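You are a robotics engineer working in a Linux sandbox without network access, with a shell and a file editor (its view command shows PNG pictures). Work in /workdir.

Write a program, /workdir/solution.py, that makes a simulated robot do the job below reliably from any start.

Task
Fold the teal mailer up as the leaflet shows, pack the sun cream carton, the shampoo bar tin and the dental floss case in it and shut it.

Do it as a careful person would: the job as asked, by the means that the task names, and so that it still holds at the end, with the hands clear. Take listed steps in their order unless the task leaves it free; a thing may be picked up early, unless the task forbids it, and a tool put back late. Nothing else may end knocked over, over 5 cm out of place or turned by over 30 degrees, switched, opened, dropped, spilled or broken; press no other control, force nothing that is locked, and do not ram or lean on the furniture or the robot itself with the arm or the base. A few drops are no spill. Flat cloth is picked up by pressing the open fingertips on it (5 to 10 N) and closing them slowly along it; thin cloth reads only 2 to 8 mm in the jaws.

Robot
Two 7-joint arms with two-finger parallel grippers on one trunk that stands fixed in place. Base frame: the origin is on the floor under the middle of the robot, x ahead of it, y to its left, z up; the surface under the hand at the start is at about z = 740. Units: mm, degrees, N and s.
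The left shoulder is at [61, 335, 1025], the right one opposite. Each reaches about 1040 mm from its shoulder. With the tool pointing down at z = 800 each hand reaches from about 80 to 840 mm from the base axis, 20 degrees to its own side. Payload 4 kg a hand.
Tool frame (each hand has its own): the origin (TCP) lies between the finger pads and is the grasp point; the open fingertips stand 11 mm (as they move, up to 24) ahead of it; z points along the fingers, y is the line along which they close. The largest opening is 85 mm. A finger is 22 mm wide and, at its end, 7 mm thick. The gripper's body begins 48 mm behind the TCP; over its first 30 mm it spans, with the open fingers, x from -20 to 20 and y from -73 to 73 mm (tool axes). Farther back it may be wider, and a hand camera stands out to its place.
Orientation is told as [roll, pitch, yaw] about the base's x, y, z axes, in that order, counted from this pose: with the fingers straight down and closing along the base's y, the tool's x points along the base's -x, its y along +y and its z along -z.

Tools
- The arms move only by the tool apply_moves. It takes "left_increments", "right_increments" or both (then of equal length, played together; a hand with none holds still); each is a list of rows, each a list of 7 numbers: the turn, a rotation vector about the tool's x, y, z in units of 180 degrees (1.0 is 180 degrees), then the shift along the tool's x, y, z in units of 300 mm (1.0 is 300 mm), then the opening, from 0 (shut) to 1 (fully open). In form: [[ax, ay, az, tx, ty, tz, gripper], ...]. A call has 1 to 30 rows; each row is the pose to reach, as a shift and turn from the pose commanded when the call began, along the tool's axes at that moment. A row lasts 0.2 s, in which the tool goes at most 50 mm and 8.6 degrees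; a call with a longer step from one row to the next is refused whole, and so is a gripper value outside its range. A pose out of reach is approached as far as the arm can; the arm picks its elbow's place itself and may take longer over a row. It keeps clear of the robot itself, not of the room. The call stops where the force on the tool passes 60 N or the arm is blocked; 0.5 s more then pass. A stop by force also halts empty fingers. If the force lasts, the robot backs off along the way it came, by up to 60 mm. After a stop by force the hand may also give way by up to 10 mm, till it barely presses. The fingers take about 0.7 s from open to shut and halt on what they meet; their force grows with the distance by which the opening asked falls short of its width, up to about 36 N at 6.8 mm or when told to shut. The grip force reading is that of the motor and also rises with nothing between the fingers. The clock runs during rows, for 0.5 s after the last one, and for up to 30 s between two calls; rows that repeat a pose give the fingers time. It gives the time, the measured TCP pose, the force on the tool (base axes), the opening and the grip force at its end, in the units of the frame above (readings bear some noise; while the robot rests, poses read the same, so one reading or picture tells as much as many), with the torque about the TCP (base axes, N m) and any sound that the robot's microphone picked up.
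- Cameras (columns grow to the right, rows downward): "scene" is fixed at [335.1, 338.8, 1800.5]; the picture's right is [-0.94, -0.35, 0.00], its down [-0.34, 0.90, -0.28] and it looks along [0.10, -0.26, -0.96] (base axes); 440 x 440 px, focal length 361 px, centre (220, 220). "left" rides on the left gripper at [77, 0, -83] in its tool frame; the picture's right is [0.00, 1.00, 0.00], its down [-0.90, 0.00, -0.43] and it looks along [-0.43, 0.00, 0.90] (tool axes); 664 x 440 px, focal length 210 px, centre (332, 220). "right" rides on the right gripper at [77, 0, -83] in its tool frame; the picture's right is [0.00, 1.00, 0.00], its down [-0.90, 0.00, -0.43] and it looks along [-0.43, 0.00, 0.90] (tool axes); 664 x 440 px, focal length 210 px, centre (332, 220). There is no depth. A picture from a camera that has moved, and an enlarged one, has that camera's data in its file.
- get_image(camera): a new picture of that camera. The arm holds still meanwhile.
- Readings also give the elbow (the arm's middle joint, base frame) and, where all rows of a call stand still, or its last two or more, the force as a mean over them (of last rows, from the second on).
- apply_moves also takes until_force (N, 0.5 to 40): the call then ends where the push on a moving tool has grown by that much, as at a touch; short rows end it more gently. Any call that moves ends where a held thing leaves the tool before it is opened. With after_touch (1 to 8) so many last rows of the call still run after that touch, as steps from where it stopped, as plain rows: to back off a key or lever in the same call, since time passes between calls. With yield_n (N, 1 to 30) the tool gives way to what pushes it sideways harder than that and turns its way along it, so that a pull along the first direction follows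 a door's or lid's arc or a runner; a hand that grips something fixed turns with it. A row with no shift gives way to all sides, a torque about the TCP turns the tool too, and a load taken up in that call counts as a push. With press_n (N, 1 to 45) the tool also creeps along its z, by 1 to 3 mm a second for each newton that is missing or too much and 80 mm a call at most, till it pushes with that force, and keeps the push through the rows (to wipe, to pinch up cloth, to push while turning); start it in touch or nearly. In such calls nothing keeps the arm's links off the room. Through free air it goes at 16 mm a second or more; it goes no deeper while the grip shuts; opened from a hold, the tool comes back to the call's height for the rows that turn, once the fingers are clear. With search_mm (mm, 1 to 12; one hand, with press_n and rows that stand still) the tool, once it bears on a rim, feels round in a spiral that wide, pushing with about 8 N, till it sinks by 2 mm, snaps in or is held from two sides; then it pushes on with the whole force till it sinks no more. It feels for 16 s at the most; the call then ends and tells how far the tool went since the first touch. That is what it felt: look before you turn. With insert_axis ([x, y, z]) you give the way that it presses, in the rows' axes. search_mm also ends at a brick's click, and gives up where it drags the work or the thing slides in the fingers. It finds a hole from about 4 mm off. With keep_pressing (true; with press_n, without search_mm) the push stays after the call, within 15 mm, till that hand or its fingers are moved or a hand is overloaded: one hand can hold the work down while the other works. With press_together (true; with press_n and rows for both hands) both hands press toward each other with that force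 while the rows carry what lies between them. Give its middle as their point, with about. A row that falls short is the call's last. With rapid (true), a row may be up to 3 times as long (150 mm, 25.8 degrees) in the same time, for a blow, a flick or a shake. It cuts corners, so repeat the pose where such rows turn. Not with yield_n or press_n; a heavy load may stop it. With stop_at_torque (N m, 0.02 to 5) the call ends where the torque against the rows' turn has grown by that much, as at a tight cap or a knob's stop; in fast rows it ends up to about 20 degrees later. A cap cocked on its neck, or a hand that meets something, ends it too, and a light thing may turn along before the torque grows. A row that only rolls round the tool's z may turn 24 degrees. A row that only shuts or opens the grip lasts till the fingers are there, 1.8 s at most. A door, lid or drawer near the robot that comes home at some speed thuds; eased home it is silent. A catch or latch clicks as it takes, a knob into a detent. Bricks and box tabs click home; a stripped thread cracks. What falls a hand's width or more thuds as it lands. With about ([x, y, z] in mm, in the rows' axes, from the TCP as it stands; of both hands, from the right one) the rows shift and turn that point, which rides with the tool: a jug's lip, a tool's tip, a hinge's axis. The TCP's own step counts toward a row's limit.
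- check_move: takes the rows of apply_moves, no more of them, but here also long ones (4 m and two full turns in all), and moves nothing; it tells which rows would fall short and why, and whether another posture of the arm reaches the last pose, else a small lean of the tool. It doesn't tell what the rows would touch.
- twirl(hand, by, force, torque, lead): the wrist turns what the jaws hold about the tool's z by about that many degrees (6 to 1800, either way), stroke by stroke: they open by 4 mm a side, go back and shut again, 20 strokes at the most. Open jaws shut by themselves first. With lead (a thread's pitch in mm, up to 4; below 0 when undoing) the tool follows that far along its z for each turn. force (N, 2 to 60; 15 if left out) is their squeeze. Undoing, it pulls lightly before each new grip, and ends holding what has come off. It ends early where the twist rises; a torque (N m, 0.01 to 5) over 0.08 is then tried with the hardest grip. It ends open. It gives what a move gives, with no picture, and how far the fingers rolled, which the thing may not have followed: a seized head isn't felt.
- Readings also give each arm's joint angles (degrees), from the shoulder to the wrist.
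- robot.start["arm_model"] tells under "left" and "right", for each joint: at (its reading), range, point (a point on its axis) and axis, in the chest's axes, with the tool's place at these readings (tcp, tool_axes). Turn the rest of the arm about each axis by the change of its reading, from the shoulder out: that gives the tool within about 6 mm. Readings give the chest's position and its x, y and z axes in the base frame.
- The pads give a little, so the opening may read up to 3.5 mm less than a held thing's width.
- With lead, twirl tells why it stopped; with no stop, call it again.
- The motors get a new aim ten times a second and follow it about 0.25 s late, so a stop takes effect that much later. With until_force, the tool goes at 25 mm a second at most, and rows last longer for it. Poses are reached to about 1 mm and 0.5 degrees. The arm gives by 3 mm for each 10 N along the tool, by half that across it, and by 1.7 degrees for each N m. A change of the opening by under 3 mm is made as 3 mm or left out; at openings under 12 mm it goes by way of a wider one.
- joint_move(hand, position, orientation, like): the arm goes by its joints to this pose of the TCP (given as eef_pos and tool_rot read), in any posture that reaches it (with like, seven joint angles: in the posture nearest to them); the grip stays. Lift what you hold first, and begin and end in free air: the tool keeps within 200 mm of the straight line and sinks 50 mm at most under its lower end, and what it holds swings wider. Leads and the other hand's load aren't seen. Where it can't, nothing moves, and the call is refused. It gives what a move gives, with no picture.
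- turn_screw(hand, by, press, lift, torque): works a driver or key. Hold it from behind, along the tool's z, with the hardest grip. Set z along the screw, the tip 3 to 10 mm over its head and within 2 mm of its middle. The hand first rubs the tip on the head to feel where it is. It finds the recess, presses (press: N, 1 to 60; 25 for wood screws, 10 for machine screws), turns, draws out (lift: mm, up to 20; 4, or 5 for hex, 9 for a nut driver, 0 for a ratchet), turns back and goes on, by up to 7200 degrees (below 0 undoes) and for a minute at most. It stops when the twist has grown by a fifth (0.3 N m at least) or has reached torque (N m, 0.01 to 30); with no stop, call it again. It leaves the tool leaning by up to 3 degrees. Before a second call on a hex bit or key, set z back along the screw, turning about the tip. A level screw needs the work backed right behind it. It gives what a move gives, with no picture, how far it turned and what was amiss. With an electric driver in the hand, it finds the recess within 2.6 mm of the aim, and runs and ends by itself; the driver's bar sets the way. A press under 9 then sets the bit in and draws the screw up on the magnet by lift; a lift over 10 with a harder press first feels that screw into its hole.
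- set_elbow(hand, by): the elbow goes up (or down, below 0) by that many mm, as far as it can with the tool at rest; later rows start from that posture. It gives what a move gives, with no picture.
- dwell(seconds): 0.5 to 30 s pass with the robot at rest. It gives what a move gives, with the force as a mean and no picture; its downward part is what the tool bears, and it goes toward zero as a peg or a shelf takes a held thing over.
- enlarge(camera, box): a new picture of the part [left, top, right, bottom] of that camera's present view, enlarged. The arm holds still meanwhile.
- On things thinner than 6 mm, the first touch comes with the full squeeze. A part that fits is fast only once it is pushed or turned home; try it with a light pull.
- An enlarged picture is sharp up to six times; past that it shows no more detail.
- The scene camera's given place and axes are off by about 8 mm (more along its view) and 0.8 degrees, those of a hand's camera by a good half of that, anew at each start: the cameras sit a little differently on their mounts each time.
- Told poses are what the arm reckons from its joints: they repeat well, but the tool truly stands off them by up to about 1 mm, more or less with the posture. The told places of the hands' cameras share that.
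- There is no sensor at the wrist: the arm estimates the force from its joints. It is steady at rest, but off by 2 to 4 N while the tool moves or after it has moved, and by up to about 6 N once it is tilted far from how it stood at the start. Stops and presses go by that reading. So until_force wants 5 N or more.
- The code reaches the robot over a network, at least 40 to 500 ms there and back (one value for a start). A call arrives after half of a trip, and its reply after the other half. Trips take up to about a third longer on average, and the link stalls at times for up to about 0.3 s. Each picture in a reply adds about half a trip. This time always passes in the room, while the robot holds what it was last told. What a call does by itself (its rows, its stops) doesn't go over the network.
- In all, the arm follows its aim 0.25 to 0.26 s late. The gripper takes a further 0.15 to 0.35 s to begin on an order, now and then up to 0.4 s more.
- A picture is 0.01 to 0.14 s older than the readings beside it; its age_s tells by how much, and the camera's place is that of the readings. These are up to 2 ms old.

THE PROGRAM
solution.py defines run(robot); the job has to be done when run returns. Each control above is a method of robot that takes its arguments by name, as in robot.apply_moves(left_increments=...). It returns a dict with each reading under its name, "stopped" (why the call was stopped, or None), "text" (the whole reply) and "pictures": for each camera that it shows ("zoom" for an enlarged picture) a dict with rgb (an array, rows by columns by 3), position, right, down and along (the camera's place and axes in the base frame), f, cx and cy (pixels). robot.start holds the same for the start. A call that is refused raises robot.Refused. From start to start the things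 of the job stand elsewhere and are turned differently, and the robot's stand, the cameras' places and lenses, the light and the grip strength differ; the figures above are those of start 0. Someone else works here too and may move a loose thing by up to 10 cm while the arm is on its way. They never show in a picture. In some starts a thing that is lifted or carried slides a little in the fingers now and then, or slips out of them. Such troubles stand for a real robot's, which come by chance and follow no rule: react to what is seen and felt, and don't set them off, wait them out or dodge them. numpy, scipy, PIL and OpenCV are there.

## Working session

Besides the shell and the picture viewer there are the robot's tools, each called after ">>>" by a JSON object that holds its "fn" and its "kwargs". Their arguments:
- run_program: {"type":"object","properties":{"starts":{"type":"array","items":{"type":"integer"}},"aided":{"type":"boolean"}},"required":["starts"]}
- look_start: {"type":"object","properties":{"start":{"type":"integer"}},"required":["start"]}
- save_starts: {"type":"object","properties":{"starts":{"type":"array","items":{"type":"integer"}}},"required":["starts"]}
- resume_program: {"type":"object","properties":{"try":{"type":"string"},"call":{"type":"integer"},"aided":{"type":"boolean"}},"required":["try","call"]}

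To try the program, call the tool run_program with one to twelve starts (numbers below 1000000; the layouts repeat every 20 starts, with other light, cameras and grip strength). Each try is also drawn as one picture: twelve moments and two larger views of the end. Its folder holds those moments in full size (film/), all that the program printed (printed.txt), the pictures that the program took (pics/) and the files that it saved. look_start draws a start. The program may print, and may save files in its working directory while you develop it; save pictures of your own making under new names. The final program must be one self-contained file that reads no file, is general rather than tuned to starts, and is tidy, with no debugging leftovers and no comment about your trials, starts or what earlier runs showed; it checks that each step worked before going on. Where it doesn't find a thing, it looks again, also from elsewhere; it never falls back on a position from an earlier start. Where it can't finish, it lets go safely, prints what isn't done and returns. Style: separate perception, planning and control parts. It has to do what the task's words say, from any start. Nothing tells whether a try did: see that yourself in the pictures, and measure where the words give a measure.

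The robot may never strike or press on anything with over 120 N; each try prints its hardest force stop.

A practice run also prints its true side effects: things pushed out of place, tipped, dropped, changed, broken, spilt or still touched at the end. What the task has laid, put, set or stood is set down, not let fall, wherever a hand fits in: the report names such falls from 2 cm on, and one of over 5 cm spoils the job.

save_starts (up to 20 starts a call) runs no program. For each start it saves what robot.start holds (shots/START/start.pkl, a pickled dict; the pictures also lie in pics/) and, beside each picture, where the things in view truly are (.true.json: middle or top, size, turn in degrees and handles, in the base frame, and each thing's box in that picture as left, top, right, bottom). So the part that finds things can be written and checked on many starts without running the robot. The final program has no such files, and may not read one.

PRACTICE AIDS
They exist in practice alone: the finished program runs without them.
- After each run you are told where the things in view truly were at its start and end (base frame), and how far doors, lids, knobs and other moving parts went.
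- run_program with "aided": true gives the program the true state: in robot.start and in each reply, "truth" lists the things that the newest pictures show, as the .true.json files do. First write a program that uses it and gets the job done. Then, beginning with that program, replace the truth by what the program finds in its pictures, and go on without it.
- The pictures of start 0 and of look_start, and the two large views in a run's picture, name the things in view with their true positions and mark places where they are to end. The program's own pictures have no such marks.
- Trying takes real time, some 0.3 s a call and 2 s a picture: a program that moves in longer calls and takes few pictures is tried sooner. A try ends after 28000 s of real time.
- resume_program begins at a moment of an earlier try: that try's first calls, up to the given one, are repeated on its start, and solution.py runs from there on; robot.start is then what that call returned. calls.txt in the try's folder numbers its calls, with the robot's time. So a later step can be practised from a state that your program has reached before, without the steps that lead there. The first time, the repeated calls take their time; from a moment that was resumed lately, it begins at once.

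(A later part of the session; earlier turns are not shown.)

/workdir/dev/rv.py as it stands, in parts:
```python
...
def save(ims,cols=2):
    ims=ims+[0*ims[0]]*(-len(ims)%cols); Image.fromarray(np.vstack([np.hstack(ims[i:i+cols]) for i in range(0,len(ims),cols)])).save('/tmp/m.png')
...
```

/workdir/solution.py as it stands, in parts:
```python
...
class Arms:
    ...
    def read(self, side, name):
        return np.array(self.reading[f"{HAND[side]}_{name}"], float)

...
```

```bash
cd /workdir/runs/087_start70 && wc -l calls.txt && sed -n 1,5p calls.txt | cut -c1-200 && ls pics | grep png | sed -n 1,200p | tr '\n' ' '
```

```text
315 calls.txt
1 3.8 s joint_move
2 7.5 s joint_move
3 10.2 s apply_moves
4 10.6 s get_image
5 16.2 s apply_moves
000_left.png 000_right.png 000_scene.png 005_left.png 008_left.png 011_left.png 013_right.png 016_right.png 018_right.png 021_left.png 022_right.png 033_left.png 034_right.png 050_left.png 051_right.png 057_left.png 076_left.png 091_left.png 094_left.png 099_left.png 100_right.png 117_right.png 127_right.png 131_left.png 132_right.png 162_left.png 163_right.png 168_left.png 177_left.png 194_left.png 197_left.png 202_left.png 203_right.png 205_right.png 207_right.png 209_right.png 216_left.png 224_right.png 226_right.png 228_right.png 234_left.png 241_left.png 242_right.png 244_right.png 246_right.png 248_right.png 250_right.png 252_right.png 255_right.png 261_left.png 269_right.png 271_right.png 273_right.png 279_left.png 287_right.png 289_left.png 290_right.png 301_right.png 311_left.png 312_right.png 323_left.png 324_right.png 330_left.png 334_left.png 335_right.png 362_left.png 363_right.png 
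```

```bash
cd /workdir && grep -n -i "truth\|open(\|pickle\|imwrite\|imread\|\.save\|debug\|trial\|start [0-9]\|run 0\|TODO" solution.py; python3 -m pyflakes solution.py 2>/dev/null; python3 -c "import ast;ast.parse(open('solution.py').read());print('parses')"; sed -n 1,60p solution.py
```

```text
parses
"""Fold a flat roll-end mailer, pack three toiletries in it and shut it.

Units are mm, degrees and newtons; poses are 4x4 matrices. The mailer's frame lies on the
table under the middle of its floor panel: u points toward the lid, v to the left, w up.
`side` is +1 for the left and -1 for the right, of the robot and of the mailer alike.

The parts are: geometry and models, perception, planning (hand paths), control, the job.
"""
import re
from collections import namedtuple
from functools import partial

import cv2
import numpy as np
from scipy.spatial import KDTree
from scipy.spatial.transform import Rotation

# ======================================================================================
# Geometry and models
# ======================================================================================

TABLE = 740.0
LEFT, RIGHT = 1, -1
HAND = {LEFT: "left", RIGHT: "right"}
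U, V, W = np.eye(3)
TOOL_AT_REST = np.diag([-1.0, 1.0, -1.0])


def sin(degrees):
    return np.sin(np.radians(degrees))


def cos(degrees):
    return np.cos(np.radians(degrees))


def unit(vector):
    return np.asarray(vector, float) / np.linalg.norm(vector)


def pose(rotation=np.eye(3), position=(0, 0, 0)):
    matrix = np.eye(4)
    matrix[:3, :3], matrix[:3, 3] = rotation, position
    return matrix


def shift(*offset):
    return pose(position=offset)


def turn(axis, degrees, about=(0, 0, 0)):
    """Rotation about a unit axis through a point."""
    x, y, z = axis
    cross = np.array([[0, -z, y], [z, 0, -x], [-y, x, 0]])
    rotation = np.eye(3) + sin(degrees) * cross + (1 - cos(degrees)) * cross @ cross
    return pose(rotation, about - rotation @ about)


def on_table(x, y, yaw):
    return shift(x, y, TABLE) @ turn(W, yaw)
```

```bash
cd /workdir/runs/087_start70 && python3 - <<'E'
from PIL import Image, ImageDraw
names=['244_right','246_right','248_right','250_right','252_right','255_right']
W,H=664,440
im=Image.new('RGB',(W*3,H*2))
for i,n in enumerate(names):
    p=Image.open(f'pics/{n}.png').convert('RGB')
    ImageDraw.Draw(p).text((5,5),n,fill=(255,0,0))
    im.paste(p,((i%3)*W,(i//3)*H))
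im.save('/tmp/slip70.png')
names=['216_left','224_right','226_right','228_right','234_left','242_right']
im=Image.new('RGB',(W*3,H*2))
for i,n in enumerate(names):
    p=Image.open(f'pics/{n}.png').convert('RGB')
    ImageDraw.Draw(p).text((5,5),n,fill=(255,0,0))
    im.paste(p,((i%3)*W,(i//3)*H))
im.save('/tmp/slip70a.png')
E
```

```text
(no output)
```

View /tmp/slip70a.png

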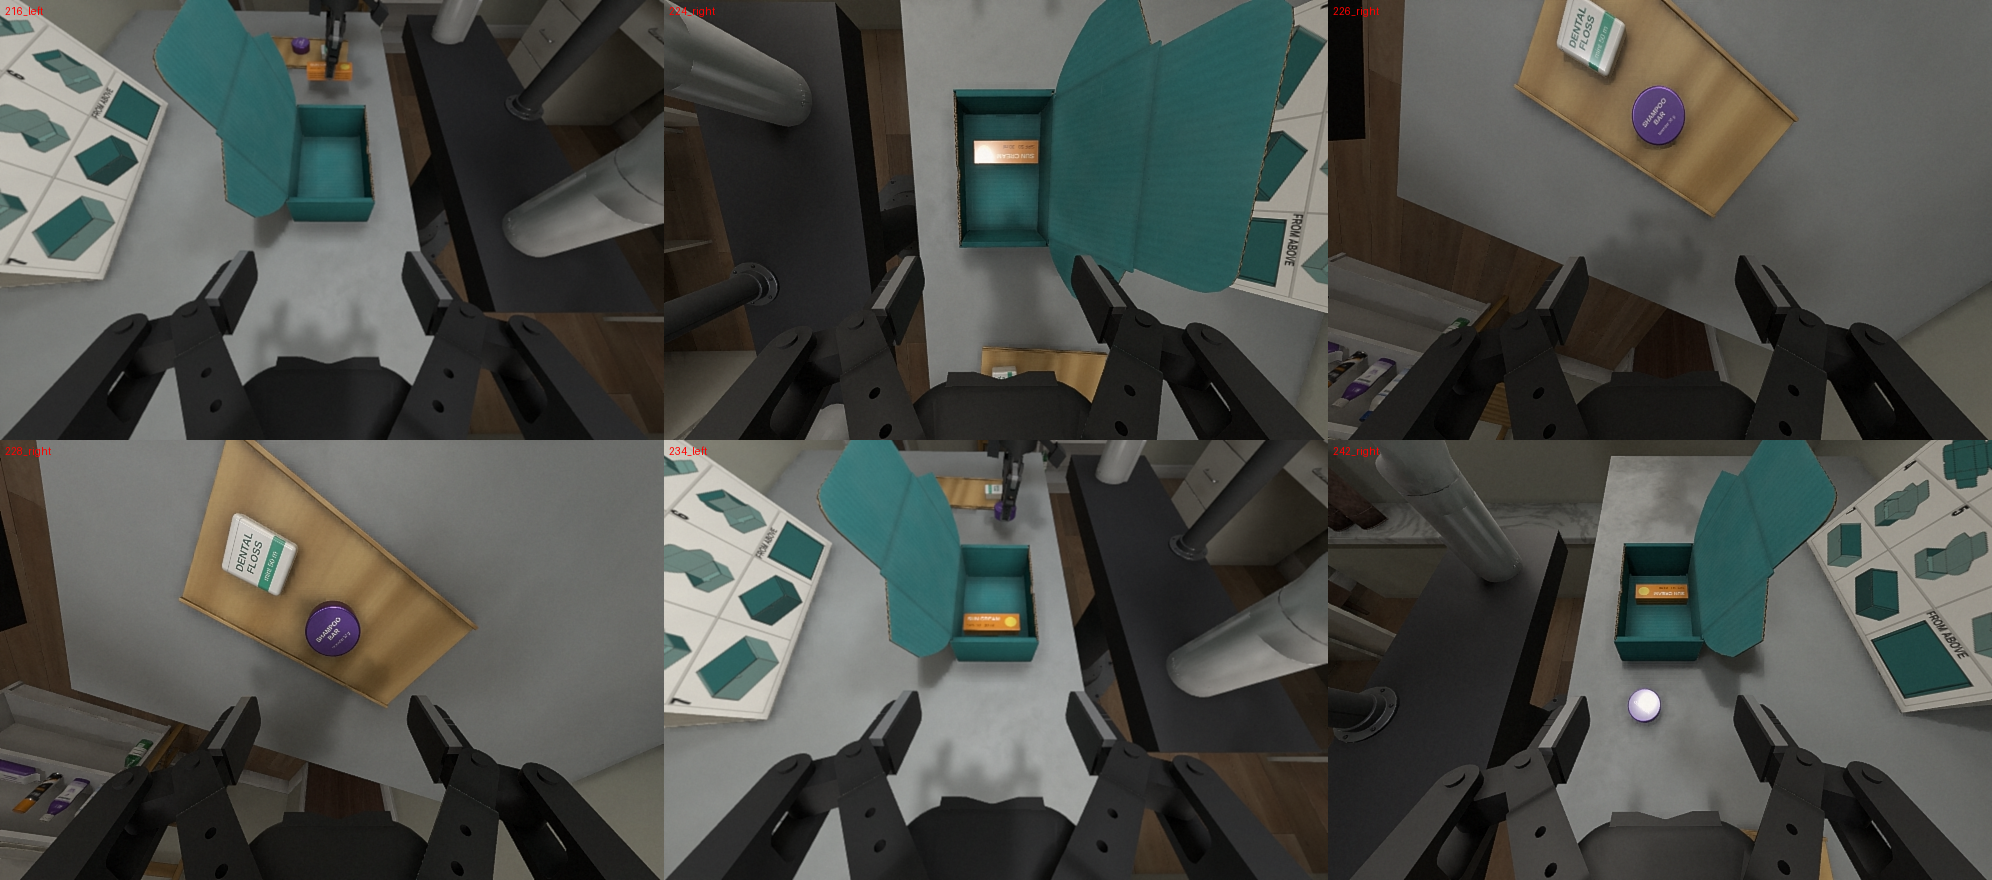

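View /tmp/slip70.png

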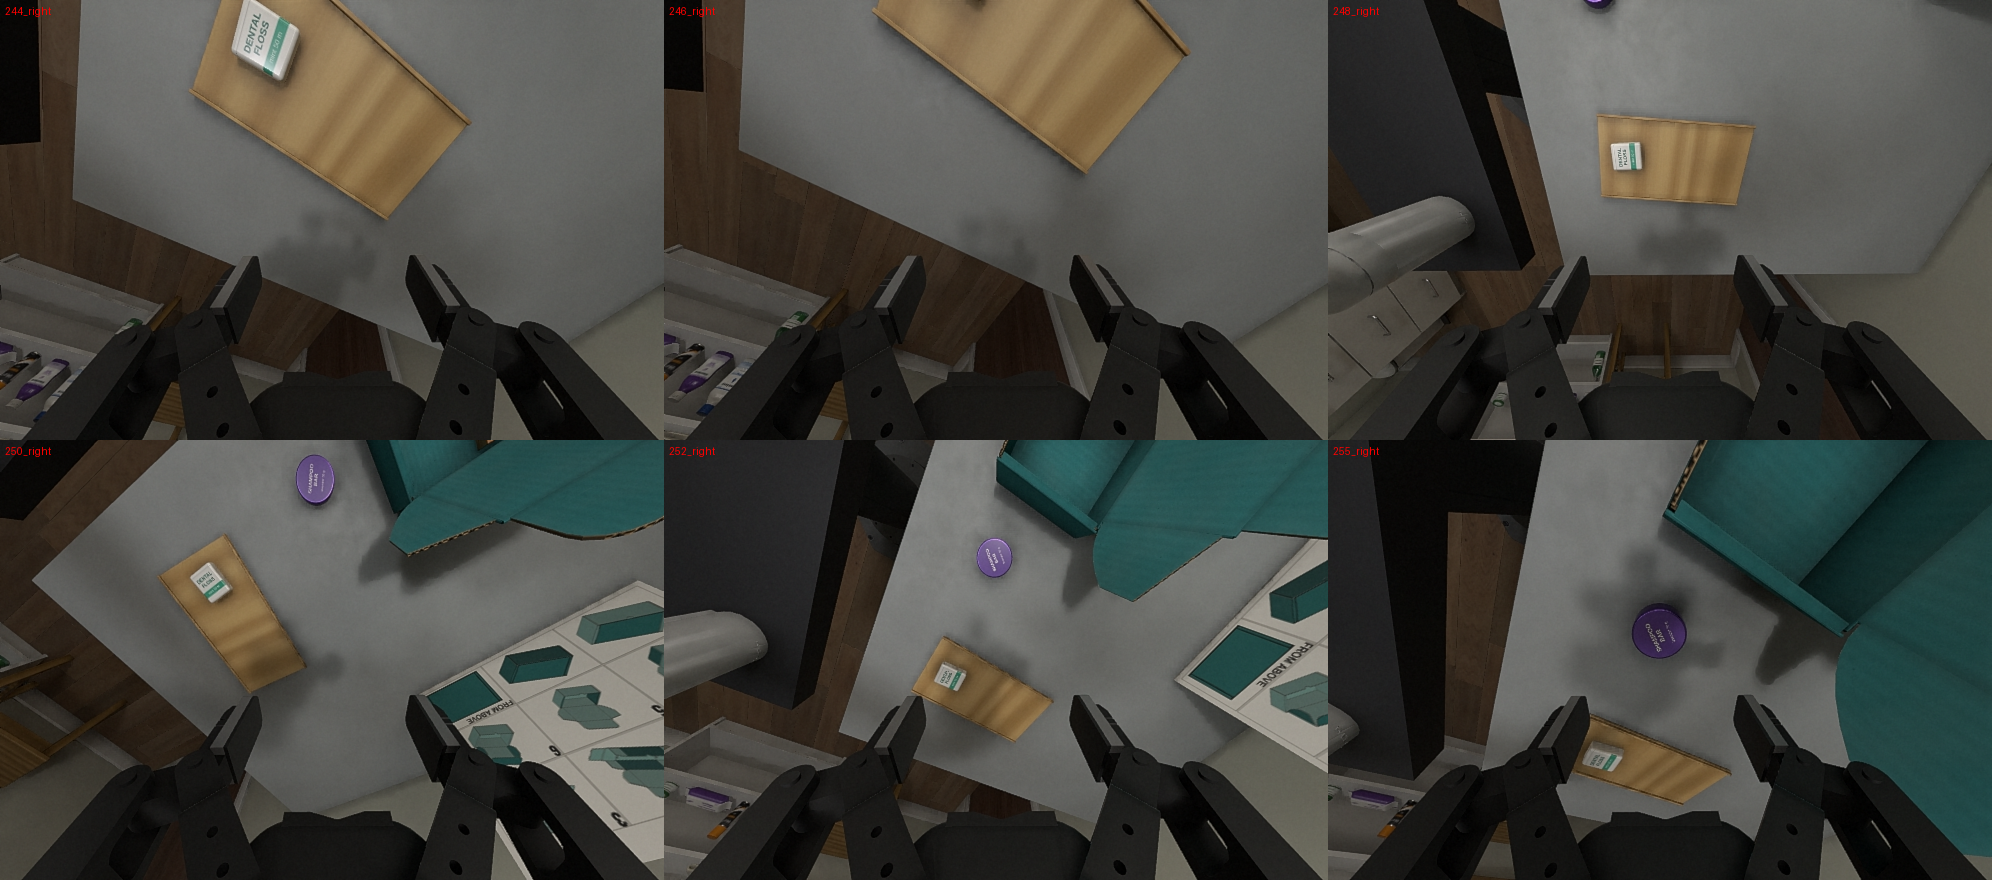

